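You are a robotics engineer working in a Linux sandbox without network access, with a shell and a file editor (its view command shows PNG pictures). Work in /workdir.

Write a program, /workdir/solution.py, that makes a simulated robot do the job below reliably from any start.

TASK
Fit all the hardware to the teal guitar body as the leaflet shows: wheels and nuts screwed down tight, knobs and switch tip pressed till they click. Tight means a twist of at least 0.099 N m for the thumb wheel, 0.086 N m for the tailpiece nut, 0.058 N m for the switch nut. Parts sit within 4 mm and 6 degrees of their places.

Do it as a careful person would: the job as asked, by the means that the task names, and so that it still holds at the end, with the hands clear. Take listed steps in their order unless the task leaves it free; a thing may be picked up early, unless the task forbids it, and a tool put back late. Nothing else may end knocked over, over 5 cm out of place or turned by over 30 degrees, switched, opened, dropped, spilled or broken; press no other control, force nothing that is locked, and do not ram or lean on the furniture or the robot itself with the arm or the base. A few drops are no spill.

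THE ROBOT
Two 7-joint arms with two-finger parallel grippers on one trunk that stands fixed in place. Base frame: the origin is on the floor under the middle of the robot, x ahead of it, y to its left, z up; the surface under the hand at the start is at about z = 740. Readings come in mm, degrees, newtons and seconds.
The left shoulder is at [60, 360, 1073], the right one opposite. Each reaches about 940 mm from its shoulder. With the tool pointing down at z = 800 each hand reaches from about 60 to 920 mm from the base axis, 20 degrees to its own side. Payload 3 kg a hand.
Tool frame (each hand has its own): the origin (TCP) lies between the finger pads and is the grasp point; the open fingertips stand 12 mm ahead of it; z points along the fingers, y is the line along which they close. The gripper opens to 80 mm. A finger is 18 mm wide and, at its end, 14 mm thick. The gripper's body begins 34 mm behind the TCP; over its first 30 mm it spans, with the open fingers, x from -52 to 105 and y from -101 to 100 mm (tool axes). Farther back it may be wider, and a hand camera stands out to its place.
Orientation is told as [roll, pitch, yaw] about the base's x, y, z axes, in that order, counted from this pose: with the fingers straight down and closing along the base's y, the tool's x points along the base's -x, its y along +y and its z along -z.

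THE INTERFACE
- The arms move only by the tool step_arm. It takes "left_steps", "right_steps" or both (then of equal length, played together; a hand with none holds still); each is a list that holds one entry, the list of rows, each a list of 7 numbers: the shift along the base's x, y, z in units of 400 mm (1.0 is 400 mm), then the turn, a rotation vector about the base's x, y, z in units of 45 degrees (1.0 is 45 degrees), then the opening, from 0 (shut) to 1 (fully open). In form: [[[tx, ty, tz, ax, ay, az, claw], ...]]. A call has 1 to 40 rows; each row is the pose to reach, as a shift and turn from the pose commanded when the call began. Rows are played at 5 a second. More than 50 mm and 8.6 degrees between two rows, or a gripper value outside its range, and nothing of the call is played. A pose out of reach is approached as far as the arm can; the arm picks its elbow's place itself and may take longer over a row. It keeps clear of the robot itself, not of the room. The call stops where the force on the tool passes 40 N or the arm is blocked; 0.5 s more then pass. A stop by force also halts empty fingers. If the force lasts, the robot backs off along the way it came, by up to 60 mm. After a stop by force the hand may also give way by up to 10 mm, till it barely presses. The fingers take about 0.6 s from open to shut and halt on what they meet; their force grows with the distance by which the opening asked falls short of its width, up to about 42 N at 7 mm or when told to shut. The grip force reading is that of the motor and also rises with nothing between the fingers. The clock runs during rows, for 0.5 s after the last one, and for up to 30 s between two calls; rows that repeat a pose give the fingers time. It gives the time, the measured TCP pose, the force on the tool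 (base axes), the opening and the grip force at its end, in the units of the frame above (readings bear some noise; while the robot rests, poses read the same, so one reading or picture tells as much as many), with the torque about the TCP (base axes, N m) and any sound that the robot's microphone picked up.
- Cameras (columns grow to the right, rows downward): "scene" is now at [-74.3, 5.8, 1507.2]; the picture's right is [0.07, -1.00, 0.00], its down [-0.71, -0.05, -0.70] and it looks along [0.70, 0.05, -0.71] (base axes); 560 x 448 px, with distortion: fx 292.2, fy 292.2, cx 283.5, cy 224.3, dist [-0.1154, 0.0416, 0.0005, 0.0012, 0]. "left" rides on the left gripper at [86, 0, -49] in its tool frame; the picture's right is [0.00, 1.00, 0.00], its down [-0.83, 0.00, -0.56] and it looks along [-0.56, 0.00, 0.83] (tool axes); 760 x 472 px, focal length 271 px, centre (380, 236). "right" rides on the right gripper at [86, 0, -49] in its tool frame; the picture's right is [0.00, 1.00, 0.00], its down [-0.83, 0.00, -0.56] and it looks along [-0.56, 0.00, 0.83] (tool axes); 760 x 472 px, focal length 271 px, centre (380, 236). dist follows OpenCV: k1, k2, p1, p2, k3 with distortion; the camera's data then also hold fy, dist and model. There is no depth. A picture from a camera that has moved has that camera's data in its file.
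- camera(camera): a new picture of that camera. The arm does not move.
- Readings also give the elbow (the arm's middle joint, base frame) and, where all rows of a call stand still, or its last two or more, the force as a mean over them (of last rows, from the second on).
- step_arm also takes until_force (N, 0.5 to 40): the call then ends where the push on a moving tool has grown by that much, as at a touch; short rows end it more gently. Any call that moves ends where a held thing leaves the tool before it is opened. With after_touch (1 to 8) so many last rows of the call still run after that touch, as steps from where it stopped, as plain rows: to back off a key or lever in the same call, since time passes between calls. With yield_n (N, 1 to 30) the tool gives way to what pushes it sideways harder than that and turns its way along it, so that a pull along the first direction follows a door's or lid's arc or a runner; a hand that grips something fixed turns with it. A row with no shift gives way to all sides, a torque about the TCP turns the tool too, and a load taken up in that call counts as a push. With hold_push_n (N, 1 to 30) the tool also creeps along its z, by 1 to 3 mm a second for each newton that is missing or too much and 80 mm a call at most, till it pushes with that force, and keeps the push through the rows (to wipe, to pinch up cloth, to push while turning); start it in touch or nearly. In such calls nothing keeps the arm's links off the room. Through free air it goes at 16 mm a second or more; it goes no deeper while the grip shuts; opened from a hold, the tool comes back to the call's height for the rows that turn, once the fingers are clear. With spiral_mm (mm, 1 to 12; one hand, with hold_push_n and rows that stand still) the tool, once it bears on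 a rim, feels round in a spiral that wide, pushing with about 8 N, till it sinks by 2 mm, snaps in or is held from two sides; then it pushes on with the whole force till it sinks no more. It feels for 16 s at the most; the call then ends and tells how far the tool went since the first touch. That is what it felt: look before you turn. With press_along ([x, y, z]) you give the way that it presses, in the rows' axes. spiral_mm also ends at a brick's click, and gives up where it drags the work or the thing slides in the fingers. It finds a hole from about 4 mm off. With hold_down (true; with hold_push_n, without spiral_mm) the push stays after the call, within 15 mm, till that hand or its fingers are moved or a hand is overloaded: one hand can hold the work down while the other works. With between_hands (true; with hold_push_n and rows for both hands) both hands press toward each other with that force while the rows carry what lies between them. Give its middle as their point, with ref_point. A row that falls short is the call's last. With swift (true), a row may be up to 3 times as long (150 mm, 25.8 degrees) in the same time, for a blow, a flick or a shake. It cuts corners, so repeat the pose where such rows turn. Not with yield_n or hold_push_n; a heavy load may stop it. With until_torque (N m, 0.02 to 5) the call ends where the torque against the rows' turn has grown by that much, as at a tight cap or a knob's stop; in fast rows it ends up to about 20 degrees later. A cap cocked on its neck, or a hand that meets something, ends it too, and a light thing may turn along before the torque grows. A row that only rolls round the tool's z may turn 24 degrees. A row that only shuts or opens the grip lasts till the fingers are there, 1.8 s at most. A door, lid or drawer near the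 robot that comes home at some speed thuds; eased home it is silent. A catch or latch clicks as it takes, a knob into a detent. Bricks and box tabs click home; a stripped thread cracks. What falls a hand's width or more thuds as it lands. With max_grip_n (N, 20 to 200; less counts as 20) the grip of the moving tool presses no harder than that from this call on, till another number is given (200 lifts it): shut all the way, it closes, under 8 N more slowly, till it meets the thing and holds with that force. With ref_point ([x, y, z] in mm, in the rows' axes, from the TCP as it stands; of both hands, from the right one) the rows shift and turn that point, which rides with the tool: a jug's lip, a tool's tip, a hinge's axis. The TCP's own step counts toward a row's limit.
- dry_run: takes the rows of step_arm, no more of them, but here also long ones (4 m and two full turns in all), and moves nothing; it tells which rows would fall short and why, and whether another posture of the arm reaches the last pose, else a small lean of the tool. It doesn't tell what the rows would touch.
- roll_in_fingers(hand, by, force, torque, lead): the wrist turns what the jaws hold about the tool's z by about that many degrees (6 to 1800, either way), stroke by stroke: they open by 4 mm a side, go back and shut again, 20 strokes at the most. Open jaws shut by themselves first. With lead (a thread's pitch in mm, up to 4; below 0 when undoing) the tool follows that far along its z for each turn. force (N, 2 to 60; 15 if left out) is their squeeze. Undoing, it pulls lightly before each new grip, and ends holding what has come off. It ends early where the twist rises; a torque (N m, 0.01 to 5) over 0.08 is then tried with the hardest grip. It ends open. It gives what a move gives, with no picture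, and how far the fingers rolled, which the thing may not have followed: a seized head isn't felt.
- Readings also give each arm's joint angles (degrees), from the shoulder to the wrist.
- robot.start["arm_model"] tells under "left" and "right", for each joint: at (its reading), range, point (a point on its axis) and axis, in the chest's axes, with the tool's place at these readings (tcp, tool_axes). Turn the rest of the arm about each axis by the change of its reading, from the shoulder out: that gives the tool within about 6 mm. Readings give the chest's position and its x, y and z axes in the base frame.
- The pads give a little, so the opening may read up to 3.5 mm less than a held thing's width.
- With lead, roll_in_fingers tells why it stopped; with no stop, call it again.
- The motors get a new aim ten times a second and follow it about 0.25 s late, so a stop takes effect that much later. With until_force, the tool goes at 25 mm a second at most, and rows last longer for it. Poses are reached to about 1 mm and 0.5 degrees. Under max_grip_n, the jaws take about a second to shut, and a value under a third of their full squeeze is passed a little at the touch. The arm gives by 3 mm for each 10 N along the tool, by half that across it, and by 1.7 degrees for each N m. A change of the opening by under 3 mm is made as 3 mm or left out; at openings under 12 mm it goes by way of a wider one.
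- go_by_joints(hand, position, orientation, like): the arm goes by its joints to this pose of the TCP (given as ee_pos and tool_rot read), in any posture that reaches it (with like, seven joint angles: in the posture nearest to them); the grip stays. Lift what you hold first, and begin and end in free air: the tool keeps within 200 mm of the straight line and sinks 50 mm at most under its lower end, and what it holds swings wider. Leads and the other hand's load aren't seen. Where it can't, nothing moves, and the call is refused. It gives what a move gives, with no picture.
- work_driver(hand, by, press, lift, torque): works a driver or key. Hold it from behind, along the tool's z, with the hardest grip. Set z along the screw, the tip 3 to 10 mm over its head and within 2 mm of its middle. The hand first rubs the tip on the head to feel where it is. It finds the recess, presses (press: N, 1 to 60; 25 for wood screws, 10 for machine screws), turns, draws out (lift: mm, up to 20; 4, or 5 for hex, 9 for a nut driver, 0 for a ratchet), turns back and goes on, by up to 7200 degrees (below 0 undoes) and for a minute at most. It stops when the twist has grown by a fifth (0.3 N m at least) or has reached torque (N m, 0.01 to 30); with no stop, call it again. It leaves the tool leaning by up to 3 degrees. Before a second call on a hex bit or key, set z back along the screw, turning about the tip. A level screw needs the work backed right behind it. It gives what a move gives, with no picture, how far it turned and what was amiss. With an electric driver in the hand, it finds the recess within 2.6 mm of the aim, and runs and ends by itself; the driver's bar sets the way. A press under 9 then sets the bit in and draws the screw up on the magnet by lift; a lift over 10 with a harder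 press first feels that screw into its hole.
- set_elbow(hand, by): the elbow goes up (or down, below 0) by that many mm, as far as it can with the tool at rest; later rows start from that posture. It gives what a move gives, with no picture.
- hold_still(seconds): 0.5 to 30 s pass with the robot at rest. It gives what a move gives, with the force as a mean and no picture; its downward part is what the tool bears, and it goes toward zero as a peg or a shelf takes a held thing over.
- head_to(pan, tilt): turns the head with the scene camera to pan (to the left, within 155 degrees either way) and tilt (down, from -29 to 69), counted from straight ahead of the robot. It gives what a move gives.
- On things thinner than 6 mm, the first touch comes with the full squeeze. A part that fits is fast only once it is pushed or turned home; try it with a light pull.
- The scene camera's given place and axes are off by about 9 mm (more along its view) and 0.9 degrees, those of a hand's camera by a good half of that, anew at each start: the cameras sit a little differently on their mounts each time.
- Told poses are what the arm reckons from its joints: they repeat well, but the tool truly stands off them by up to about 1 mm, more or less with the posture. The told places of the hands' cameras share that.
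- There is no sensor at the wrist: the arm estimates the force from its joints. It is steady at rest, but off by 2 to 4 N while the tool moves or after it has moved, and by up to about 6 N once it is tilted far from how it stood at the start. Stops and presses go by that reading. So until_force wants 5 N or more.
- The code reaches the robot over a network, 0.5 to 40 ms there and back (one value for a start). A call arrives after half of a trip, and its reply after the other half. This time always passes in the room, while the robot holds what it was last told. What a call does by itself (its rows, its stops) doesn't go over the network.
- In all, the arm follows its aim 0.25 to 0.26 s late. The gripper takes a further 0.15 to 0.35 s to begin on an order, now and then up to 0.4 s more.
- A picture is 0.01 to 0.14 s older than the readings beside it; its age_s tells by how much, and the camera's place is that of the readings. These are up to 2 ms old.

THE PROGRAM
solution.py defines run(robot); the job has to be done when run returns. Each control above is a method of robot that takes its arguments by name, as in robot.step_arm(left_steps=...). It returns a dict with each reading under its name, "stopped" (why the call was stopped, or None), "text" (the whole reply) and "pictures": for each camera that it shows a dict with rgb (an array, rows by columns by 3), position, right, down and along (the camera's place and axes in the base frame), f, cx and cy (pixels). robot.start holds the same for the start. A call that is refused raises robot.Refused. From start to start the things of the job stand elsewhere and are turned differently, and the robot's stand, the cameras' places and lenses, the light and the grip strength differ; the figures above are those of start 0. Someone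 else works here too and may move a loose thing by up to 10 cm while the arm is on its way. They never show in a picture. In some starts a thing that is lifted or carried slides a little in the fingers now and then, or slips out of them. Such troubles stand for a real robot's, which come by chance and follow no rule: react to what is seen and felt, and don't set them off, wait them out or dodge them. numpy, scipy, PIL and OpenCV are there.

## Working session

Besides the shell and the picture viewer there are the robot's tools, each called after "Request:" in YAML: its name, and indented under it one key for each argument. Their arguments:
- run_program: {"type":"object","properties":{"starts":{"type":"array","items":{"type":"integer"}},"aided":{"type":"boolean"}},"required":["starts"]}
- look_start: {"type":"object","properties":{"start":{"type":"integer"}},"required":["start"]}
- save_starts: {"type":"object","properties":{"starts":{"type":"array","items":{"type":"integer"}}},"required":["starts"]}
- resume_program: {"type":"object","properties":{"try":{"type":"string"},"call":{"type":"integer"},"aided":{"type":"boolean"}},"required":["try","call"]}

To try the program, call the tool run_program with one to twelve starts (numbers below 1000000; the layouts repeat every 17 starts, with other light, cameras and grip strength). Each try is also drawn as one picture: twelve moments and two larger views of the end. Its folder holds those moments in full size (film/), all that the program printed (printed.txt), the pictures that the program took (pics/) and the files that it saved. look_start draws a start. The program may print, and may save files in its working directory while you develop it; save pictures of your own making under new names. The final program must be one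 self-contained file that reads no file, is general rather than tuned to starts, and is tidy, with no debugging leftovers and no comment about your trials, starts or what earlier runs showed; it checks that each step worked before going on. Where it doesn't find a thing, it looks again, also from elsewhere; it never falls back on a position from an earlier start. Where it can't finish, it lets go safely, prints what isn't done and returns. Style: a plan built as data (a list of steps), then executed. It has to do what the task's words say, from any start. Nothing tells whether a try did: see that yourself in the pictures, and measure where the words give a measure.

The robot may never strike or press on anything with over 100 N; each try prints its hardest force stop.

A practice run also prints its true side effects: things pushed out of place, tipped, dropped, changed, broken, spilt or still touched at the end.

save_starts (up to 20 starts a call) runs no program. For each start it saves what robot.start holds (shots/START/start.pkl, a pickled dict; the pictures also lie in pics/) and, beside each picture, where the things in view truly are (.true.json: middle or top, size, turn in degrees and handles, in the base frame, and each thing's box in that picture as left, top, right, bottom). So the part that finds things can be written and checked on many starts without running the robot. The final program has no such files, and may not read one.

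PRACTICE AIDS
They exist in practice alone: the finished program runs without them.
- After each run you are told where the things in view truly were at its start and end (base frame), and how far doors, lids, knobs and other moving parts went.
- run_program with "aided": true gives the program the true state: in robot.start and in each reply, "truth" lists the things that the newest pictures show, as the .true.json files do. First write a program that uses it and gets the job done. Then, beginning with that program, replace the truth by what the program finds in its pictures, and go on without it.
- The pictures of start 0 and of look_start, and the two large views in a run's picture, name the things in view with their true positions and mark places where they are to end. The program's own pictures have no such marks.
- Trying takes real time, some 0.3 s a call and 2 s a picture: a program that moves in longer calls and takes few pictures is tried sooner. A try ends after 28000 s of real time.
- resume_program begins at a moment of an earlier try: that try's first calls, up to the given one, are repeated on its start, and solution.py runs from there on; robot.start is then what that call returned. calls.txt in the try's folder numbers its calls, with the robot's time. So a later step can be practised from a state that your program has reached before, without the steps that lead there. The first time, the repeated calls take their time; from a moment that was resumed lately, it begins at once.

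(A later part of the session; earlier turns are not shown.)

Request:
run_program:
  starts: [3,4,7,15,10,5,6,13,16,8]
  aided: true

```text
start 3: the program ran to its end; ended at 41 s after 23 calls; force stops 1, the hardest at 40 N; side effects: none; picture: runs/012_start3/film.png
truly, at the start (base frame, mm): guitar body middle [497.0, -20.0, 775.0], turned -91.0 degrees; gold pickup middle [421.0, 232.0, 755.0], turned -155.0 degrees; pickup ring middle [523.0, 453.0, 744.0], turned -2.0 degrees; black pickup middle [343.0, 373.0, 755.0], turned 61.0 degrees; pickup ring middle [470.0, 352.0, 744.0], turned -74.0 degrees; guitar bridge middle [687.0, 244.0, 747.0], turned -68.0 degrees; tailpiece middle [671.0, 340.0, 746.0], turned 52.0 degrees; switch ring middle [430.0, -417.0, 759.0], turned -81.0 degrees; thumb wheel middle [725.0, -464.0, 744.0], turned 95.0 degrees; tailpiece nut middle [559.0, -434.0, 745.0], turned -154.0 degrees; thumb wheel middle [352.0, -336.0, 744.0], turned -75.0 degrees; tailpiece nut middle [603.0, -379.0, 745.0], turned -18.0 degrees; cream knob middle [416.0, -268.0, 748.0], turned -99.0 degrees; cream knob middle [362.0, -401.0, 748.0], turned -24.0 degrees; black knob middle [525.0, -297.0, 748.0], turned 83.0 degrees; black knob middle [712.0, -347.0, 748.0], turned -19.0 degrees
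truly, at the end (base frame, mm): guitar body middle [497.0, -20.0, 775.0], turned -91.0 degrees; gold pickup middle [421.0, 232.0, 755.0], turned -155.0 degrees; pickup ring middle [523.0, 453.0, 744.0], turned -2.0 degrees; black pickup middle [343.0, 373.0, 755.0], turned 61.0 degrees; pickup ring middle [470.0, 352.0, 744.0], turned -74.0 degrees; guitar bridge middle [687.0, 244.0, 747.0], turned -68.0 degrees; tailpiece middle [671.0, 340.0, 746.0], turned 52.0 degrees; switch ring middle [430.0, -417.0, 759.0], turned -81.0 degrees; thumb wheel middle [725.0, -464.0, 744.0], turned 95.0 degrees; tailpiece nut middle [559.0, -434.0, 745.0], turned -154.0 degrees; thumb wheel middle [352.0, -336.0, 744.0], turned -75.0 degrees; tailpiece nut middle [603.0, -379.0, 745.0], turned -18.0 degrees; cream knob middle [416.0, -268.0, 748.0], turned -99.0 degrees; cream knob middle [362.0, -401.0, 748.0], turned -24.0 degrees; black knob middle [525.0, -297.0, 748.0], turned 83.0 degrees; black knob middle [712.0, -347.0, 748.0], turned -19.0 degrees
grip t 7.3 [ 352.4 -335.6  812.2] [-0.1, 0.3, 0.1] F [ 0.1 -0.1  0.5] T [ 0.04 -0.12 -0.13] gap 0.0 29.0 | 
    truth thumb wheel [([725.0, -464.0, 744.0], 95.0, 0), ([352.0, -336.0, 744.0], -75.0, 0)]
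spiral t 23.4 [458.4  39.2 821.4] [0.0, 0.1, -0.3] F [0.1 1.6 0.1] T [-0.15 -0.03  0.07] gap 0.7 0.1 | the right tool went since the first touch: [-3.5, -0.6, 0.1] / stops so far: 1, the hardest at 40 N / stopped in row 11 (right hand): the force on the tool passed its limit at 40 N (the readings are f
    truth thumb wheel [([725.0, -464.0, 744.0], 95.0, 0), ([352.0, -336.0, 744.0], -75.0, 0)]
stroke [35.9, 26.5, 8.8, 124.0, -7.9, 30.0, -135.7] t 30.0 [458.   39.2 821. ] [0.0, 0.0, -173.7] F [-0.7  0.2  1.4] T [ 0.11 -0.02  0.03] gap 0.0 28.9 | stops so far: 1, the hardest at 40 N / stopped in row 3 (right hand): the torque grew by the amount asked; the commanded pose is now the measured one
    truth thumb wheel [([725.0, -464.0, 744.0], 95.0, 0), ([352.0, -336.0, 744.0], -75.0, 0)]
slow t 31.3 [458.   39.  821.1] [0.0, 0.0, -176.9] F [ 0.3 -2.   0.5] T [0.17 0.17 0.01] gap 0.0 28.0 | stops so far: 1, the hardest at 40 N
slow t 32.6 [458.1  38.9 821. ] [0.0, 0.1, -179.7] F [ 0.6 -0.6  0.7] T [0.01 0.17 0.06] gap 0.0 28.9 | stops so far: 1, the hardest at 40 N
slow t 34.0 [458.1  38.9 821.1] [0.0, 0.0, 177.0] F [2.4 1.  0.6] T [-0.05  0.3  -0.11] gap 0.0 28.7 | stops so far: 1, the hardest at 40 N
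slow t 35.3 [458.2  38.8 821.1] [0.0, 0.0, 174.3] F [1.  0.3 0.7] T [ 0.05  0.17 -0.02] gap 0.0 28.9 | stops so far: 1, the hardest at 40 N
slow t 36.6 [458.2  38.8 821.1] [0.0, 0.0, 171.2] F [ 1.2 -0.1 -0.2] T [ 0.06  0.2  -0.03] gap 0.0 28.8 | stops so far: 1, the hardest at 40 N
slow t 37.9 [458.2  38.7 821.1] [0.0, 0.0, 168.0] F [-0.1  0.2 -0.1] T [ 0.01  0.06 -0.03] gap 0.0 28.9 | stops so far: 1, the hardest at 40 N
    truth thumb wheel [([725.0, -464.0, 744.0], 95.0, 0), ([352.0, -336.0, 744.0], -75.0, 0)]
    truth thumb wheel [([725.0, -464.0, 744.0], 95.0, 0), ([352.0, -336.0, 744.0], -75.0, 0)]

start 4: the program ran to its end; ended at 125 s after 54 calls; force stops 0; side effects: none; picture: runs/012_start4/film.png
truly, at the start (base frame, mm): guitar body middle [495.0, 6.0, 775.0], turned -84.0 degrees; gold pickup middle [557.0, 365.0, 755.0], turned 154.0 degrees; pickup ring middle [385.0, 276.0, 744.0], turned 93.0 degrees; black pickup middle [405.0, 350.0, 755.0], turned -92.0 degrees; pickup ring middle [434.0, 481.0, 744.0], turned -106.0 degrees; guitar bridge middle [773.0, 388.0, 747.0], turned 43.0 degrees; tailpiece middle [782.0, 163.0, 746.0], turned 107.0 degrees; switch ring middle [405.0, -399.0, 759.0], turned -79.0 degrees; thumb wheel middle [494.0, -247.0, 744.0], turned -55.0 degrees; tailpiece nut middle [382.0, -281.0, 745.0], turned -139.0 degrees; thumb wheel middle [539.0, -422.0, 744.0], turned 138.0 degrees; tailpiece nut middle [447.0, -285.0, 745.0], turned 139.0 degrees; cream knob middle [476.0, -377.0, 748.0], turned -112.0 degrees; cream knob middle [618.0, -384.0, 748.0], turned 16.0 degrees; black knob middle [555.0, -327.0, 748.0], turned 90.0 degrees; black knob middle [615.0, -254.0, 748.0], turned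 81.0 degrees
truly, at the end (base frame, mm): guitar body middle [495.0, 6.0, 775.0], turned -84.0 degrees; gold pickup middle [557.0, 365.0, 755.0], turned 154.0 degrees; pickup ring middle [385.0, 276.0, 744.0], turned 93.0 degrees; black pickup middle [405.0, 350.0, 755.0], turned -92.0 degrees; pickup ring middle [434.0, 481.0, 744.0], turned -106.0 degrees; guitar bridge middle [773.0, 388.0, 747.0], turned 43.0 degrees; tailpiece middle [483.0, 116.0, 791.0], turned 97.0 degrees; switch ring middle [405.0, -399.0, 759.0], turned -79.0 degrees; thumb wheel middle [494.0, -247.0, 744.0], turned -55.0 degrees; tailpiece nut middle [382.0, -281.0, 745.0], turned -139.0 degrees; thumb wheel middle [539.0, -422.0, 744.0], turned 138.0 degrees; tailpiece nut middle [443.0, 113.0, 802.0], turned 121.0 degrees; cream knob middle [476.0, -377.0, 748.0], turned -112.0 degrees; cream knob middle [618.0, -384.0, 748.0], turned 16.0 degrees; black knob middle [555.0, -327.0, 748.0], turned 90.0 degrees; black knob middle [615.0, -254.0, 748.0], turned 81.0 degrees
[382.0, -281.0, 745.0], -139.0, 0), ([443.0, 113.0, 809.0], -158.0, 0)]
stroke [45.9, 32.2, 5.0, 114.0, -4.8, 34.0, 103.4] t 62.4 [443.9 111.8 817.8] [0.0, 0.0, -49.3] F [-1.3  0.  -0.8] T [ 0.01 -0.01  0.04] gap 20.6 36.2 | 
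stroke [44.5, 32.4, 6.4, 113.8, -6.2, 34.4, 103.9] t 72.2 [443.7 112.2 817.4] [-0.2, -0.1, -48.9] F [-0.5  0.5  0.4] T [-0.01 -0.02  0.03] gap 20.6 36.0 | 
    truth tailpiece nut [([382.0, -281.0, 745.0], -139.0, 0), ([443.0, 113.0, 807.0], -30.0, 0)]
stroke [45.7, 32.3, 5.2, 113.8, -5.1, 34.1, 103.5] t 80.8 [443.9 112.5 816.9] [-0.1, -0.1, -49.2] F [-0.5 -0.5  3.3] T [0.02 0.11 0.07] gap 20.8 36.0 | 
stroke [45.2, 32.4, 5.7, 113.9, -5.6, 33.9, 103.6] t 89.6 [443.8 112.3 815.8] [0.0, -0.1, -49.0] F [-0.1  0.3 -0.1] T [ 0.07  0.05 -0.02] gap 21.0 36.0 | 
    truth tailpiece nut [([382.0, -281.0, 745.0], -139.0, 0), ([443.0, 113.0, 805.0], 99.0, 0)]
stroke [45.0, 32.6, 5.9, 113.9, -5.8, 33.8, 103.8] t 98.4 [443.8 112.3 814.9] [0.1, 0.0, -49.0] F [-0.9  1.3 -0.5] T [-0.02 -0.1  -0.06] gap 21.0 35.6 | 
stroke [44.8, 32.7, 6.1, 113.8, -6.0, 33.8, 103.9] t 107.0 [443.9 112.2 814. ] [0.0, -0.1, -49.0] F [-1.4 -1.5 -0.1] T [0.25 0.08 0.1 ] gap 20.6 36.2 | 
    truth tailpiece nut [([382.0, -281.0, 745.0], -139.0, 0), ([443.0, 113.0, 803.0], -131.0, 0)]
stroke [11.5, 42.2, 40.5, 111.5, -40.4, 41.6, -58.5] t 114.3 [444.3 111.8 813.1] [0.1, -0.3, 134.9] F [-1.2 -1.3 -0.6] T [0.02 0.08 0.06] gap 20.6 35.8 | stopped in row 7 (right hand): the torque grew by the amount asked; the commanded pose is now the measured one
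    truth tailpiece nut [([382.0, -281.0, 745.0], -139.0, 0), ([443.0, 113.0, 802.0], 121.0, 0)]
slow t 115.6 [444.2 111.8 813.1] [0.2, -0.2, 132.4] F [-1.9 -2.2  0.7] T [-0.07  0.05  0.44] gap 20.6 36.9 | 
slow t 116.9 [443.8 112.2 813.1] [0.1, -0.2, 129.1] F [-0.5  0.7 -0.4] T [ 0.04 -0.24  0.16] gap 20.8 36.1 | 
slow t 118.2 [443.9 112.6 813.1] [0.0, -0.3, 126.1] F [-0.8 -0.7  0.3] T [0.14 0.01 0.46] gap 20.8 35.8 | 
slow t 119.5 [444.1 112.4 813.1] [0.0, -0.3, 123.0] F [-2.2 -0.1  1. ] T [0.05 0.14 0.44] gap 21.0 35.7 | 
slow t 120.9 [444.1 112.4 813.1] [-0.1, -0.2, 120.0] F [-2.1 -1.7  0.6] T [ 0.2  -0.05  0.21] gap 21.0 36.1 | 
slow t 122.2 [444.  112.6 813.1] [-0.1, -0.3, 117.0] F [-0.4  1.9  0.2] T [-0.04  0.2   0.25] gap 21.0 35.9 | 
    truth tailpiece nut [([382.0, -281.0, 745.0], -139.0, 0), ([443.0, 113.0, 802.0], 121.0, 0)]
    truth tailpiece nut [([382.0, -281.0, 745.0], -139.0, 0), ([443.0, 113.0, 802.0], 121.0, 0)]

start 7: the program ran to its end; ended at 66 s after 37 calls; force stops 0; side effects: none; picture: runs/012_start7/film.png
truly, at the start (base frame, mm): guitar body middle [565.0, -18.0, 775.0], turned -90.0 degrees; gold pickup middle [427.0, 273.0, 755.0], turned 110.0 degrees; pickup ring middle [707.0, 370.0, 744.0], turned 87.0 degrees; black pickup middle [573.0, 395.0, 755.0], turned 4.0 degrees; pickup ring middle [435.0, 429.0, 744.0], turned 99.0 degrees; guitar bridge middle [592.0, 238.0, 747.0], turned 48.0 degrees; tailpiece middle [769.0, 274.0, 746.0], turned 158.0 degrees; switch ring middle [569.0, -323.0, 759.0], turned -99.0 degrees; thumb wheel middle [456.0, -364.0, 744.0], turned 19.0 degrees; tailpiece nut middle [628.0, -292.0, 745.0], turned -121.0 degrees; thumb wheel middle [387.0, -422.0, 744.0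], turned -19.0 degrees; tailpiece nut middle [466.0, -246.0, 745.0], turned 122.0 degrees; cream knob middle [505.0, -410.0, 748.0], turned -173.0 degrees; cream knob middle [480.0, -471.0, 748.0], turned -114.0 degrees; black knob middle [412.0, -268.0, 748.0], turned -20.0 degrees; black knob middle [642.0, -450.0, 748.0], turned 74.0 degrees
truly, at the end (base frame, mm): guitar body middle [565.0, -18.0, 775.0], turned -90.0 degrees; gold pickup middle [427.0, 273.0, 755.0], turned 110.0 degrees; pickup ring middle [707.0, 370.0, 744.0], turned 87.0 degrees; black pickup middle [565.0, -14.0, 781.0], turned 90.0 degrees; pickup ring middle [564.0, -15.0, 786.0], turned 90.0 degrees; guitar bridge middle [565.0, 42.0, 792.0], turned 90.0 degrees; tailpiece middle [769.0, 274.0, 746.0], turned 158.0 degrees; switch ring middle [569.0, -323.0, 759.0], turned -99.0 degrees; thumb wheel middle [456.0, -364.0, 744.0], turned 19.0 degrees; tailpiece nut middle [628.0, -292.0, 745.0], turned -121.0 degrees; thumb wheel middle [387.0, -422.0, 744.0], turned -19.0 degrees; tailpiece nut middle [466.0, -246.0, 745.0], turned 122.0 degrees; cream knob middle [505.0, -410.0, 748.0], turned -173.0 degrees; cream knob middle [480.0, -471.0, 748.0], turned -114.0 degrees; black knob middle [412.0, -268.0, 748.0], turned -20.0 degrees; black knob middle [642.0, -450.0, 748.0], turned 74.0 degrees
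grip t 9.8 [572.8 395.  772.3] [0.0, -0.1, -85.9] F [-0.2  1.1  0.6] T [-0.07  0.03 -0.12] gap 37.6 34.1 | 
    truth black pickup [([567.0, -15.0, 800.0], 90.0, 0)]
spiral t 18.8 [566.5 -13.5 798.3] [-0.2, -0.2, 0.3] F [-0.3 -0.5  0.1] T [-0.04 -0.11 -0.07] gap 37.6 34.7 | the left tool went since the first touch: [-0.2, 0.3, -14.2] / stopped in row 11 (left hand): it sank and bears again, or is held from two sides; the commanded pose is now the measured one
    truth black pickup [([567.0, -13.0, 781.0], 90.0, 0)]
    truth black pickup [([567.0, -13.0, 781.0], 90.0, 0)]
grip t 29.3 [434.2 429.7 753.1] [0.3, -0.1, 8.9] F [ 0.3 -1.5  2.2] T [0.05 0.03 0.1 ] gap 49.1 34.1 | 
    truth pickup ring [([707.0, 370.0, 744.0], 87.0, 0), ([566.0, -13.0, 803.0], 90.0, 0)]
spiral t 44.6 [563.4 -15.  794.8] [0.0, -0.4, 0.0] F [ 1.  -0.6  2.5] T [-0.04 -0.06 -0.05] gap 49.1 34.1 | the left tool went since the first touch: [-2.3, -0.6, -0.4] / stopped in row 11 (left hand): it sank and bears again, or is held from two sides; the commanded pose is now the measured one
    truth pickup ring [([707.0, 370.0, 744.0], 87.0, 0), ([564.0, -15.0, 786.0], 90.0, 0)]
    truth pickup ring [([707.0, 370.0, 744.0], 87.0, 0), ([564.0, -15.0, 786.0], 90.0, 0)]
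grip t 52.1 [591.  237.9 752.6] [0.0, 0.0, -42.0] F [0.  0.  1.7] T [-0.05 -0.03  0.02] gap 13.3 33.7 | 
    truth guitar bridge [([566.0, 41.0, 818.0], 90.0, 0)]
spiral t 63.3 [563.8  42.  797.4] [-0.2, -0.1, 0.2] F [ 0.9 -0.4  0.9] T [-0.08 -0.21 -0.04] gap 13.3 33.9 | the left tool went since the first touch: [-1.2, 0.8, -0.3] / stopped in row 11 (left hand): it sank and bears again, or is held from two sides; the commanded pose is now the measured one
    truth guitar bridge [([565.0, 42.0, 792.0], 90.0, 0)]
    truth guitar bridge [([565.0, 42.0, 792.0], 90.0, 0)]

start 15: the program ran to its end; ended at 62 s after 38 calls; force stops 1, the hardest at 40 N; side effects: none; picture: runs/012_start15/film.png
truly, at the start (base frame, mm): guitar body middle [618.0, -65.0, 775.0], turned -91.0 degrees; gold pickup middle [509.0, 216.0, 755.0], turned -67.0 degrees; pickup ring middle [494.0, 390.0, 744.0], turned -165.0 degrees; black pickup middle [676.0, 199.0, 755.0], turned 2.0 degrees; pickup ring middle [693.0, 354.0, 744.0], turned 32.0 degrees; guitar bridge middle [821.0, 108.0, 747.0], turned 173.0 degrees; tailpiece middle [861.0, 315.0, 746.0], turned 133.0 degrees; switch ring middle [508.0, -451.0, 759.0], turned -82.0 degrees; thumb wheel middle [642.0, -479.0, 744.0], turned -84.0 degrees; tailpiece nut middle [662.0, -354.0, 745.0], turned -130.0 degrees; thumb wheel middle [564.0, -370.0, 744.0], turned -48.0 degrees; tailpiece nut middle [588.0, -531.0, 745.0], turned -107.0 degrees; cream knob middle [468.0, -525.0, 748.0], turned 93.0 degrees; cream knob middle [581.0, -429.0, 748.0], turned 113.0 degrees; black knob middle [599.0, -296.0, 748.0], turned 166.0 degrees; black knob middle [482.0, -349.0, 748.0], turned 92.0 degrees
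truly, at the end (base frame, mm): guitar body middle [616.0, -66.0, 775.0], turned -92.0 degrees; gold pickup middle [509.0, 216.0, 755.0], turned -67.0 degrees; pickup ring middle [494.0, 390.0, 744.0], turned -165.0 degrees; black pickup middle [676.0, 199.0, 755.0], turned 2.0 degrees; pickup ring middle [693.0, 354.0, 744.0], turned 32.0 degrees; guitar bridge middle [821.0, 108.0, 747.0], turned 173.0 degrees; tailpiece middle [861.0, 315.0, 746.0], turned 133.0 degrees; switch ring middle [699.0, -189.0, 783.0], turned -82.0 degrees; thumb wheel middle [642.0, -479.0, 744.0], turned -84.0 degrees; tailpiece nut middle [662.0, -354.0, 745.0], turned -130.0 degrees; thumb wheel middle [564.0, -370.0, 744.0], turned -48.0 degrees; tailpiece nut middle [588.0, -531.0, 745.0], turned -107.0 degrees; cream knob middle [468.0, -525.0, 748.0], turned 93.0 degrees; cream knob middle [581.0, -429.0, 748.0], turned 113.0 degrees; black knob middle [599.0, -296.0, 748.0], turned 166.0 degrees; black knob middle [482.0, -349.0, 748.0], turned 92.0 degrees
 0.5] T [-0.11  0.07  0.02] gap 34.7 35.9 | 
    truth switch ring [([702.0, -188.0, 809.0], -82.0, 0)]
spiral t 20.0 [ 701.4 -186.6  794.3] [0.0, 0.1, 0.6] F [0.  1.  2.9] T [0.05 0.2  0.07] gap 34.7 36.0 | the right tool went since the first touch: [-1.3, 0.4, 0.0] / stops so far: 1, the hardest at 40 N / stopped in row 11 (right hand): the force on the tool passed its limit at 40 N (the readings are fr
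    truth switch ring [([702.0, -187.0, 788.0], -81.0, 0)]
    truth switch ring [([702.0, -187.0, 783.0], -81.0, 0)]
grip t 26.7 [ 647.2 -300.9  753. ] [-0.1, 0.1, -0.3] F [-0.8  0.9  2.1] T [-0.15  0.    0.  ] gap 19.6 35.8 | stops so far: 1, the hardest at 40 N
    truth switch nut []
spiral t 39.4 [ 699.4 -188.6  803.2] [0.0, -0.5, -0.5] F [1.5 0.3 0.1] T [0.07 0.23 0.12] gap 19.6 35.6 | the right tool went since the first touch: [-2.9, -1.8, -0.3] / stops so far: 1, the hardest at 40 N / stopped in row 11 (right hand): it sank and bears again, or is held from two sides; the commanded
    truth switch nut []
stroke [27.0, 41.9, -13.0, 100.1, 12.5, 39.6, 77.8] t 44.9 [ 699.4 -188.9  803. ] [-0.1, -0.6, -70.2] F [ 0.4 -0.1  0.6] T [-0.07  0.11  0.13] gap 19.9 35.5 | stops so far: 1, the hardest at 40 N
    truth switch nut []
stroke [14.4, 40.9, 0.6, 100.7, -0.6, 38.0, 17.4] t 51.2 [ 699.9 -188.9  802.4] [0.2, -0.4, -2.1] F [-1.3  1.1  0.4] T [0.01 0.06 0.06] gap 19.9 35.4 | stops so far: 1, the hardest at 40 N / stopped in row 6 (right hand): the torque grew by the amount asked; the commanded pose is now the measured one
    truth switch nut []
slow t 52.5 [ 699.9 -189.   802.4] [0.1, -0.4, -5.3] F [-0.1  0.6 -0.1] T [-0.03  0.14 -0.01] gap 19.9 36.4 | stops so far: 1, the hardest at 40 N
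slow t 53.9 [ 699.9 -189.   802.4] [0.1, -0.4, -8.2] F [-0.4  1.4  1. ] T [-0.14  0.07  0.01] gap 19.9 35.8 | stops so far: 1, the hardest at 40 N
slow t 55.2 [ 699.9 -189.   802.4] [0.1, -0.4, -11.3] F [-0.3  0.8  0.2] T [-0.08  0.13  0.05] gap 19.9 35.9 | stops so far: 1, the hardest at 40 N
slow t 56.5 [ 699.9 -189.   802.4] [0.1, -0.4, -14.5] F [ 0.3 -0.3  1.1] T [0.07 0.1  0.03] gap 19.9 35.9 | stops so far: 1, the hardest at 40 N
slow t 57.8 [ 699.9 -189.   802.4] [0.1, -0.4, -17.3] F [1.3 0.1 1.2] T [0.03 0.19 0.09] gap 19.9 35.9 | stops so far: 1, the hardest at 40 N
slow t 59.1 [ 699.9 -189.1  802.4] [0.1, -0.4, -20.2] F [ 1.1  1.3 -0.3] T [-0.07  0.28  0.03] gap 19.9 36.0 | stops so far: 1, the hardest at 40 N
    truth switch nut []
    truth switch nut []

start 10: the program ran to its end; ended at 65 s after 43 calls; force stops 1, the hardest at 46 N; side effects: none; picture: runs/012_start10/film.png
truly, at the start (base frame, mm): guitar body middle [559.0, -17.0, 775.0], turned -90.0 degrees; gold pickup middle [442.0, 300.0, 755.0], turned 116.0 degrees; pickup ring middle [681.0, 258.0, 744.0], turned -102.0 degrees; black pickup middle [569.0, 252.0, 755.0], turned 81.0 degrees; pickup ring middle [619.0, 444.0, 744.0], turned -10.0 degrees; guitar bridge middle [799.0, 171.0, 747.0], turned 119.0 degrees; tailpiece middle [778.0, 273.0, 746.0], turned 175.0 degrees; switch ring middle [541.0, -279.0, 759.0], turned -65.0 degrees; thumb wheel middle [430.0, -407.0, 744.0], turned 168.0 degrees; tailpiece nut middle [648.0, -286.0, 745.0], turned 156.0 degrees; thumb wheel middle [380.0, -32.0, 744.0], turned 85.0 degrees; tailpiece nut middle [814.0, -365.0, 745.0], turned -23.0 degrees; cream knob middle [534.0, -440.0, 748.0], turned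 -17.0 degrees; cream knob middle [620.0, -390.0, 748.0], turned -164.0 degrees; black knob middle [672.0, -451.0, 748.0], turned -101.0 degrees; black knob middle [413.0, -265.0, 748.0], turned 59.0 degrees
truly, at the end (base frame, mm): guitar body middle [559.0, -17.0, 775.0], turned -90.0 degrees; gold pickup middle [442.0, 300.0, 755.0], turned 116.0 degrees; pickup ring middle [681.0, 258.0, 744.0], turned -102.0 degrees; black pickup middle [569.0, 252.0, 755.0], turned 81.0 degrees; pickup ring middle [619.0, 444.0, 744.0], turned -10.0 degrees; guitar bridge middle [799.0, 171.0, 747.0], turned 119.0 degrees; tailpiece middle [778.0, 273.0, 746.0], turned 175.0 degrees; switch ring middle [541.0, -279.0, 759.0], turned -65.0 degrees; thumb wheel middle [430.0, -407.0, 744.0], turned 168.0 degrees; tailpiece nut middle [648.0, -286.0, 745.0], turned 156.0 degrees; thumb wheel middle [380.0, -32.0, 744.0], turned 85.0 degrees; tailpiece nut middle [814.0, -365.0, 745.0], turned -23.0 degrees; cream knob middle [464.0, 21.0, 793.0], turned -16.0 degrees; cream knob middle [620.0, -390.0, 748.0], turned -164.0 degrees; black knob middle [672.0, -451.0, 748.0], turned -101.0 degrees; black knob middle [373.0, -303.0, 748.0], turned 65.0 degrees
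[ 0.32  0.02 -0.07] gap 23.5 40.7 | 
press t 22.2 [464.   20.7 801.9] [0.1, -0.3, 0.3] F [0.  0.5 6.9] T [ 0.31  0.06 -0.07] gap 23.5 41.2 | 
press t 23.4 [464.1  20.8 801.9] [0.1, -0.3, 0.3] F [-1.   0.1  9.1] T [ 0.31  0.03 -0.08] gap 23.5 40.4 | 
press t 24.5 [464.1  20.9 801.9] [0.1, -0.3, 0.3] F [-1.7 -0.6 11.6] T [ 0.31  0.04 -0.07] gap 23.5 40.6 | 
press t 25.6 [463.9  21.  801.7] [0.1, -0.3, 0.3] F [-2.3 -1.6 13.7] T [ 0.31  0.07 -0.07] gap 23.5 40.8 | 
press t 26.8 [463.9  21.1 801.7] [0.1, -0.4, 0.3] F [-3.1 -2.3 15.8] T [ 0.29  0.06 -0.07] gap 23.5 40.5 | 
press t 27.9 [463.9  21.1 801.7] [0.1, -0.4, 0.3] F [-4.  -3.  18.6] T [ 0.27  0.08 -0.07] gap 23.5 40.2 | 
press t 29.0 [463.9  21.1 801.6] [0.1, -0.4, 0.3] F [-4.5 -4.  20.7] T [ 0.28  0.08 -0.07] gap 23.5 41.0 | 
press t 30.1 [464.   21.1 801.6] [0.1, -0.4, 0.3] F [-5.2 -4.4 22.9] T [ 0.26  0.08 -0.07] gap 23.5 40.8 | 
press t 31.3 [463.5  20.9 800.7] [0.1, -0.5, 0.3] F [-5.1 -4.6 22.9] T [ 0.3   0.08 -0.03] gap 23.5 40.8 | heard: snap
press t 32.4 [463.5  20.9 800.6] [0.1, -0.6, 0.3] F [-5.9 -5.6 25.6] T [ 0.29  0.05 -0.05] gap 23.5 41.6 | 
press t 33.5 [463.6  20.9 800.4] [0.1, -0.6, 0.3] F [-6.4 -5.8 27.5] T [ 0.24  0.07 -0.06] gap 23.5 41.0 | 
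press t 34.7 [463.6  20.9 800.2] [0.1, -0.5, 0.3] F [-6.3 -6.1 27.6] T [ 0.27  0.1  -0.05] gap 23.5 40.9 | 
    truth cream knob [([464.0, 21.0, 793.0], -16.0, 0), ([620.0, -390.0, 748.0], -164.0, 0)]
pull t 36.9 [463.7  21.  800.3] [0.1, -0.4, 0.3] F [-0.9 -0.5  9.7] T [ 0.35  0.05 -0.04] gap 23.5 41.2 | 
    truth cream knob [([464.0, 21.0, 793.0], -16.0, 0), ([620.0, -390.0, 748.0], -164.0, 0)]
grip t 45.9 [ 413.6 -265.6  767.2] [-0.2, 0.1, -0.1] F [0.  1.4 0.4] T [0.07 0.04 0.07] gap 0.0 27.7 | stops so far: 1, the hardest at 46 N
    truth black knob [([672.0, -451.0, 748.0], -101.0, 0), ([373.0, -303.0, 748.0], 65.0, 0)]
spiral t 60.2 [433.7  54.2 809.1] [0.3, -0.3, -1.3] F [ 8.9 -1.4  8.5] T [ 0.45  0.04 -0.15] gap 0.0 28.4 | the right tool went since the first touch: [-0.2, -9.5, 0.0] / stops so far: 1, the hardest at 46 N
    truth black knob [([672.0, -451.0, 748.0], -101.0, 0), ([373.0, -303.0, 748.0], 65.0, 0)]
    truth black knob [([672.0, -451.0, 748.0], -101.0, 0), ([373.0, -303.0, 748.0], 65.0, 0)]
pull t 62.5 [429.7  53.3 813.5] [0.0, 0.1, -1.1] F [ 0.  -0.8 -0.9] T [ 0.31 -0.03  0.  ] gap 0.0 27.8 | stops so far: 1, the hardest at 46 N
    truth black knob [([672.0, -451.0, 748.0], -101.0, 0), ([373.0, -303.0, 748.0], 65.0, 0)]

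start 5: the program ran to its end; ended at 56 s after 33 calls; force stops 0; side effects: none; picture: runs/012_start5/film.png
truly, at the start (base frame, mm): guitar body middle [462.0, -63.0, 775.0], turned -88.0 degrees; gold pickup middle [326.0, 305.0, 755.0], turned -27.0 degrees; pickup ring middle [580.0, 403.0, 744.0], turned -11.0 degrees; black pickup middle [415.0, 202.0, 755.0], turned -1.0 degrees; pickup ring middle [464.0, 321.0, 744.0], turned 92.0 degrees; guitar bridge middle [679.0, 197.0, 747.0], turned 144.0 degrees; tailpiece middle [602.0, 222.0, 746.0], turned 1.0 degrees; switch ring middle [359.0, -366.0, 759.0], turned -112.0 degrees; thumb wheel middle [279.0, -168.0, 744.0], turned -179.0 degrees; tailpiece nut middle [498.0, -309.0, 745.0], turned -37.0 degrees; thumb wheel middle [505.0, -401.0, 744.0], turned -144.0 degrees; tailpiece nut middle [456.0, -372.0, 745.0], turned 156.0 degrees; cream knob middle [295.0, -384.0, 748.0], turned -135.0 degrees; cream knob middle [711.0, -509.0, 748.0], turned 102.0 degrees; black knob middle [624.0, -503.0, 748.0], turned 160.0 degrees; black knob middle [397.0, -300.0, 748.0], turned -57.0 degrees
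truly, at the end (base frame, mm): guitar body middle [462.0, -63.0, 775.0], turned -88.0 degrees; gold pickup middle [326.0, 305.0, 755.0], turned -27.0 degrees; pickup ring middle [580.0, 403.0, 744.0], turned -11.0 degrees; black pickup middle [415.0, 202.0, 755.0], turned -1.0 degrees; pickup ring middle [464.0, 321.0, 744.0], turned 92.0 degrees; guitar bridge middle [679.0, 197.0, 747.0], turned 144.0 degrees; tailpiece middle [602.0, 222.0, 746.0], turned 1.0 degrees; switch ring middle [359.0, -366.0, 759.0], turned -112.0 degrees; thumb wheel middle [279.0, -168.0, 744.0], turned -179.0 degrees; tailpiece nut middle [498.0, -309.0, 745.0], turned -37.0 degrees; thumb wheel middle [505.0, -401.0, 744.0], turned -144.0 degrees; tailpiece nut middle [456.0, -372.0, 745.0], turned 156.0 degrees; cream knob middle [295.0, -384.0, 748.0], turned -135.0 degrees; cream knob middle [711.0, -509.0, 748.0], turned 102.0 degrees; black knob middle [624.0, -503.0, 748.0], turned 160.0 degrees; black knob middle [397.0, -300.0, 748.0], turned -57.0 degrees
[9.8, 15.3, 25.0, 135.8, -12.7, 30.9, 99.9]
[4.1, 22.8, 29.2, 130.0, -20.6, 31.5, 59.1]
[-7.9, 16.9, 44.5, 134.1, -20.8, 35.4, 12.8]
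[-8.2, 27.1, 47.3, 129.4, -34.1, 36.6, -25.6]
[-23.5, 26.5, 60.9, 134.0, -38.0, 38.8, -69.2]
[-30.5, 31.2, 66.8, 139.3, -50.0, 38.4, -103.9]
[-38.5, 39.7, 74.0, 134.8, -55.7, 48.0, -149.5]
[32.6, 22.2, 11.2, 123.0, -7.3, 35.3, 104.0]
[25.2, 28.6, 17.5, 117.1, -14.1, 36.4, 61.9]
[17.1, 23.5, 28.7, 120.5, -17.5, 40.0, 17.2]
[14.1, 32.3, 34.6, 115.3, -27.7, 40.7, -23.8]
[2.5, 29.5, 45.1, 120.9, -31.6, 41.7, -66.9]
[-4.2, 32.0, 52.0, 126.5, -40.4, 39.9, -103.7]
[-14.2, 37.5, 60.8, 122.8, -46.5, 47.1, -148.7]

start 6: the program ran to its end; ended at 56 s after 33 calls; force stops 0; side effects: none; picture: runs/012_start6/film.png
truly, at the start (base frame, mm): guitar body middle [478.0, -62.0, 775.0], turned -91.0 degrees; gold pickup middle [395.0, 270.0, 755.0], turned 12.0 degrees; pickup ring middle [454.0, 359.0, 744.0], turned 90.0 degrees; black pickup middle [322.0, 393.0, 755.0], turned -76.0 degrees; pickup ring middle [638.0, 287.0, 744.0], turned 142.0 degrees; guitar bridge middle [521.0, 233.0, 747.0], turned 127.0 degrees; tailpiece middle [753.0, 271.0, 746.0], turned -108.0 degrees; switch ring middle [376.0, -453.0, 759.0], turned -73.0 degrees; thumb wheel middle [477.0, -303.0, 744.0], turned 18.0 degrees; tailpiece nut middle [338.0, -311.0, 745.0], turned 111.0 degrees; thumb wheel middle [328.0, -513.0, 744.0], turned 4.0 degrees; tailpiece nut middle [268.0, -101.0, 745.0], turned 128.0 degrees; cream knob middle [286.0, -203.0, 748.0], turned 92.0 degrees; cream knob middle [452.0, -416.0, 748.0], turned -104.0 degrees; black knob middle [345.0, -368.0, 748.0], turned -64.0 degrees; black knob middle [673.0, -420.0, 748.0], turned -40.0 degrees
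truly, at the end (base frame, mm): guitar body middle [478.0, -62.0, 775.0], turned -91.0 degrees; gold pickup middle [395.0, 270.0, 755.0], turned 12.0 degrees; pickup ring middle [454.0, 359.0, 744.0], turned 90.0 degrees; black pickup middle [322.0, 393.0, 755.0], turned -76.0 degrees; pickup ring middle [638.0, 287.0, 744.0], turned 142.0 degrees; guitar bridge middle [521.0, 233.0, 747.0], turned 127.0 degrees; tailpiece middle [753.0, 271.0, 746.0], turned -108.0 degrees; switch ring middle [376.0, -453.0, 759.0], turned -73.0 degrees; thumb wheel middle [477.0, -303.0, 744.0], turned 18.0 degrees; tailpiece nut middle [338.0, -311.0, 745.0], turned 111.0 degrees; thumb wheel middle [328.0, -513.0, 744.0], turned 4.0 degrees; tailpiece nut middle [268.0, -101.0, 745.0], turned 128.0 degrees; cream knob middle [286.0, -203.0, 748.0], turned 92.0 degrees; cream knob middle [452.0, -416.0, 748.0], turned -104.0 degrees; black knob middle [345.0, -368.0, 748.0], turned -64.0 degrees; black knob middle [673.0, -420.0, 748.0], turned -40.0 degrees
[12.9, 16.6, 21.2, 133.2, -11.2, 31.6, 97.8]
[7.2, 23.9, 25.8, 127.0, -19.0, 32.8, 57.3]
[-4.7, 18.2, 40.5, 131.4, -20.3, 36.1, 11.0]
[-5.5, 27.8, 44.1, 126.8, -32.9, 37.2, -27.6]
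[-20.4, 26.9, 57.3, 131.3, -36.5, 39.6, -71.4]
[-27.3, 30.5, 63.4, 136.9, -46.7, 38.5, -107.7]
[-35.2, 37.6, 70.3, 132.4, -52.3, 46.8, -153.0]
[26.9, 24.3, 15.8, 120.1, -10.6, 37.1, 104.9]
[20.1, 31.0, 21.8, 114.3, -17.9, 38.1, 63.2]
[11.8, 26.4, 33.2, 117.7, -21.3, 41.8, 18.5]
[9.6, 35.4, 38.7, 112.7, -31.9, 42.9, -22.8]
[-2.3, 34.1, 49.8, 117.9, -37.3, 44.8, -64.6]
[-8.7, 36.9, 56.1, 123.8, -46.1, 43.6, -101.8]
[-16.7, 42.8, 63.7, 119.7, -51.5, 51.4, -147.6]

start 13: the program ran to its end; ended at 59 s after 33 calls; force stops 0; side effects: none; picture: runs/012_start13/film.png
truly, at the start (base frame, mm): guitar body middle [449.0, -69.0, 775.0], turned -88.0 degrees; gold pickup middle [383.0, 362.0, 755.0], turned -105.0 degrees; pickup ring middle [425.0, 195.0, 744.0], turned 152.0 degrees; black pickup middle [384.0, 286.0, 755.0], turned -92.0 degrees; pickup ring middle [316.0, 197.0, 744.0], turned 168.0 degrees; guitar bridge middle [631.0, 331.0, 747.0], turned -160.0 degrees; tailpiece middle [521.0, 296.0, 746.0], turned 152.0 degrees; switch ring middle [352.0, -345.0, 759.0], turned -68.0 degrees; thumb wheel middle [534.0, -296.0, 744.0], turned -68.0 degrees; tailpiece nut middle [332.0, -433.0, 745.0], turned -110.0 degrees; thumb wheel middle [362.0, -493.0, 744.0], turned 71.0 degrees; tailpiece nut middle [527.0, -359.0, 745.0], turned 160.0 degrees; cream knob middle [552.0, -425.0, 748.0], turned -93.0 degrees; cream knob middle [293.0, -368.0, 748.0], turned 103.0 degrees; black knob middle [452.0, -340.0, 748.0], turned 9.0 degrees; black knob middle [710.0, -459.0, 748.0], turned -45.0 degrees
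truly, at the end (base frame, mm): guitar body middle [449.0, -69.0, 775.0], turned -88.0 degrees; gold pickup middle [383.0, 362.0, 755.0], turned -105.0 degrees; pickup ring middle [425.0, 195.0, 744.0], turned 152.0 degrees; black pickup middle [384.0, 286.0, 755.0], turned -92.0 degrees; pickup ring middle [316.0, 197.0, 744.0], turned 168.0 degrees; guitar bridge middle [631.0, 331.0, 747.0], turned -160.0 degrees; tailpiece middle [521.0, 296.0, 746.0], turned 152.0 degrees; switch ring middle [352.0, -345.0, 759.0], turned -68.0 degrees; thumb wheel middle [534.0, -296.0, 744.0], turned -68.0 degrees; tailpiece nut middle [332.0, -433.0, 745.0], turned -110.0 degrees; thumb wheel middle [362.0, -493.0, 744.0], turned 71.0 degrees; tailpiece nut middle [527.0, -359.0, 745.0], turned 160.0 degrees; cream knob middle [552.0, -425.0, 748.0], turned -93.0 degrees; cream knob middle [293.0, -368.0, 748.0], turned 103.0 degrees; black knob middle [452.0, -340.0, 748.0], turned 9.0 degrees; black knob middle [710.0, -459.0, 748.0], turned -45.0 degrees
[9.7, 13.3, 25.3, 138.8, -11.5, 29.5, 99.4]
[4.5, 20.7, 28.9, 133.0, -19.7, 30.3, 59.1]
[-8.0, 14.5, 44.7, 136.9, -18.0, 34.1, 10.9]
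[-8.0, 24.6, 46.9, 132.5, -32.5, 34.6, -26.1]
[-24.4, 23.4, 61.6, 137.0, -35.3, 36.8, -70.1]
[-31.0, 27.5, 67.3, 142.4, -47.0, 35.6, -105.2]
[-40.1, 36.6, 74.7, 137.8, -53.9, 45.4, -150.2]
[32.1, 21.8, 13.0, 123.8, -8.5, 35.2, 106.2]
[24.9, 28.1, 19.0, 118.4, -15.4, 35.8, 64.5]
[16.6, 23.2, 30.5, 121.5, -18.4, 39.5, 19.3]
[12.6, 32.7, 37.3, 116.2, -30.0, 40.6, -21.2]
[1.2, 30.3, 47.8, 121.4, -33.9, 42.3, -63.8]
[-5.4, 33.0, 54.5, 127.2, -42.8, 40.5, -100.5]
[-15.2, 38.9, 63.1, 123.6, -48.8, 47.8, -145.9]

start 16: the program ran to its end; ended at 56 s after 33 calls; force stops 0; side effects: none; picture: runs/012_start16/film.png
truly, at the start (base frame, mm): guitar body middle [516.0, -89.0, 775.0], turned -90.0 degrees; gold pickup middle [484.0, 166.0, 755.0], turned -96.0 degrees; pickup ring middle [596.0, 213.0, 744.0], turned -29.0 degrees; black pickup middle [445.0, 356.0, 755.0], turned 54.0 degrees; pickup ring middle [589.0, 425.0, 744.0], turned 82.0 degrees; guitar bridge middle [770.0, 138.0, 747.0], turned 154.0 degrees; tailpiece middle [352.0, 256.0, 746.0], turned 139.0 degrees; switch ring middle [497.0, -472.0, 759.0], turned -73.0 degrees; thumb wheel middle [360.0, -373.0, 744.0], turned 103.0 degrees; tailpiece nut middle [617.0, -505.0, 745.0], turned -80.0 degrees; thumb wheel middle [614.0, -335.0, 744.0], turned 166.0 degrees; tailpiece nut middle [308.0, -297.0, 745.0], turned -119.0 degrees; cream knob middle [333.0, -138.0, 748.0], turned 143.0 degrees; cream knob middle [317.0, -228.0, 748.0], turned 169.0 degrees; black knob middle [562.0, -475.0, 748.0], turned -69.0 degrees; black knob middle [723.0, -418.0, 748.0], turned -56.0 degrees
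truly, at the end (base frame, mm): guitar body middle [516.0, -89.0, 775.0], turned -90.0 degrees; gold pickup middle [484.0, 166.0, 755.0], turned -96.0 degrees; pickup ring middle [596.0, 213.0, 744.0], turned -29.0 degrees; black pickup middle [445.0, 356.0, 755.0], turned 54.0 degrees; pickup ring middle [589.0, 425.0, 744.0], turned 82.0 degrees; guitar bridge middle [770.0, 138.0, 747.0], turned 154.0 degrees; tailpiece middle [352.0, 256.0, 746.0], turned 139.0 degrees; switch ring middle [497.0, -472.0, 759.0], turned -73.0 degrees; thumb wheel middle [360.0, -373.0, 744.0], turned 103.0 degrees; tailpiece nut middle [617.0, -505.0, 745.0], turned -80.0 degrees; thumb wheel middle [614.0, -335.0, 744.0], turned 166.0 degrees; tailpiece nut middle [308.0, -297.0, 745.0], turned -119.0 degrees; cream knob middle [333.0, -138.0, 748.0], turned 143.0 degrees; cream knob middle [317.0, -228.0, 748.0], turned 169.0 degrees; black knob middle [562.0, -475.0, 748.0], turned -69.0 degrees; black knob middle [723.0, -418.0, 748.0], turned -56.0 degrees
[11.5, 18.7, 18.3, 129.5, -10.9, 33.2, 92.8]
[5.4, 25.8, 23.5, 123.4, -18.1, 34.2, 52.0]
[-6.0, 20.3, 37.6, 127.8, -20.3, 37.6, 6.4]
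[-7.7, 29.1, 42.1, 124.1, -31.9, 37.9, -33.1]
[-21.8, 27.8, 54.5, 128.7, -36.0, 40.1, -76.6]
[-29.3, 31.0, 60.8, 134.5, -45.8, 38.6, -113.7]
[-37.3, 38.7, 68.4, 129.4, -51.7, 47.5, -158.5]
[27.3, 30.7, 15.7, 109.5, -12.2, 41.5, 105.0]
[20.9, 37.5, 22.0, 103.1, -19.5, 43.1, 63.1]
[12.1, 33.9, 34.3, 106.8, -25.3, 47.1, 19.4]
[10.8, 43.1, 39.7, 100.9, -34.9, 49.1, -23.4]
[0.1, 41.7, 49.8, 107.1, -40.8, 50.7, -64.7]
[-6.4, 44.7, 56.5, 113.7, -50.0, 49.9, -102.1]
[-11.7, 49.4, 62.3, 109.3, -53.7, 56.7, -148.9]

start 8: the program ran to its end; ended at 59 s after 30 calls; force stops 0; side effects: none; picture: runs/012_start8/film.png
truly, at the start (base frame, mm): guitar body middle [439.0, -26.0, 775.0], turned -92.0 degrees; gold pickup middle [748.0, 284.0, 755.0], turned 106.0 degrees; pickup ring middle [710.0, 172.0, 744.0], turned -54.0 degrees; black pickup middle [319.0, 340.0, 755.0], turned -170.0 degrees; pickup ring middle [388.0, 230.0, 744.0], turned -81.0 degrees; guitar bridge middle [502.0, 226.0, 747.0], turned -86.0 degrees; tailpiece middle [593.0, 247.0, 746.0], turned -179.0 degrees; switch ring middle [382.0, -470.0, 759.0], turned -88.0 degrees; thumb wheel middle [344.0, -278.0, 744.0], turned -70.0 degrees; tailpiece nut middle [639.0, -408.0, 745.0], turned -68.0 degrees; thumb wheel middle [584.0, -473.0, 744.0], turned -122.0 degrees; tailpiece nut middle [368.0, -371.0, 745.0], turned -164.0 degrees; cream knob middle [447.0, -460.0, 748.0], turned -141.0 degrees; cream knob middle [649.0, -477.0, 748.0], turned 84.0 degrees; black knob middle [560.0, -290.0, 748.0], turned -83.0 degrees; black knob middle [507.0, -480.0, 748.0], turned -174.0 degrees
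truly, at the end (base frame, mm): guitar body middle [439.0, -26.0, 775.0], turned -92.0 degrees; gold pickup middle [748.0, 284.0, 755.0], turned 106.0 degrees; pickup ring middle [710.0, 172.0, 744.0], turned -54.0 degrees; black pickup middle [319.0, 340.0, 755.0], turned -170.0 degrees; pickup ring middle [388.0, 230.0, 744.0], turned -81.0 degrees; guitar bridge middle [502.0, 226.0, 747.0], turned -86.0 degrees; tailpiece middle [593.0, 247.0, 746.0], turned -179.0 degrees; switch ring middle [382.0, -470.0, 759.0], turned -88.0 degrees; thumb wheel middle [344.0, -278.0, 744.0], turned -70.0 degrees; tailpiece nut middle [639.0, -408.0, 745.0], turned -68.0 degrees; thumb wheel middle [584.0, -473.0, 744.0], turned -122.0 degrees; tailpiece nut middle [368.0, -371.0, 745.0], turned -164.0 degrees; cream knob middle [447.0, -460.0, 748.0], turned -141.0 degrees; cream knob middle [649.0, -477.0, 748.0], turned 84.0 degrees; black knob middle [560.0, -290.0, 748.0], turned -83.0 degrees; black knob middle [507.0, -480.0, 748.0], turned -174.0 degrees
tilt -35 [89.3, -65.0, -121.8, 140.5, -144.0, 34.0, 81.0] t 32.4 [520.1 429.7 755. ] [0.0, -34.9, 0.2] F [-0.2  1.9  2.2] T [-0.17  0.16 -0.03] gap 16.1 0.1 | stopped in row 20 (left hand): the force on the tool changed by as much as was asked; the commanded pose now lies on the row's line, as far along as the tool got
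tilt -25 [94.7, -58.5, -123.2, 138.9, -125.1, 31.4, 71.5] t 40.2 [519.1 430.8 755. ] [-0.1, -25.3, -0.2] F [0.9 2.7 2.2] T [-0.3   0.25  0.08] gap 16.1 0.1 | stopped in row 20 (left hand): the force on the tool changed by as much as was asked; the commanded pose now lies on the row's line, as far along as the tool got
tilt 50 [129.0, -66.2, -127.7, 97.0, -43.1, 98.2, 23.4] t 49.2 [520.7 429.6 754.5] [0.2, 49.9, 0.2] F [1.4 0.3 2.5] T [-0.11 -0.17  0.3 ] gap 16.1 0.1 | stopped in row 20 (left hand): the force on the tool changed by as much as was asked; the commanded pose now lies on the row's line, as far along as the tool got
tilt 62 [135.9, -70.9, -130.6, 84.8, -38.4, 112.6, 21.2] t 55.7 [520.1 429.9 765. ] [-0.6, 62.4, -0.5] F [-1.   0.   1.6] T [ 0.14 -0.31  0.21] gap 16.1 0.0 | stopped in row 14 (left hand): the force on the tool changed by as much as was asked; the commanded pose now lies on the row's line, as far along as the tool got
```

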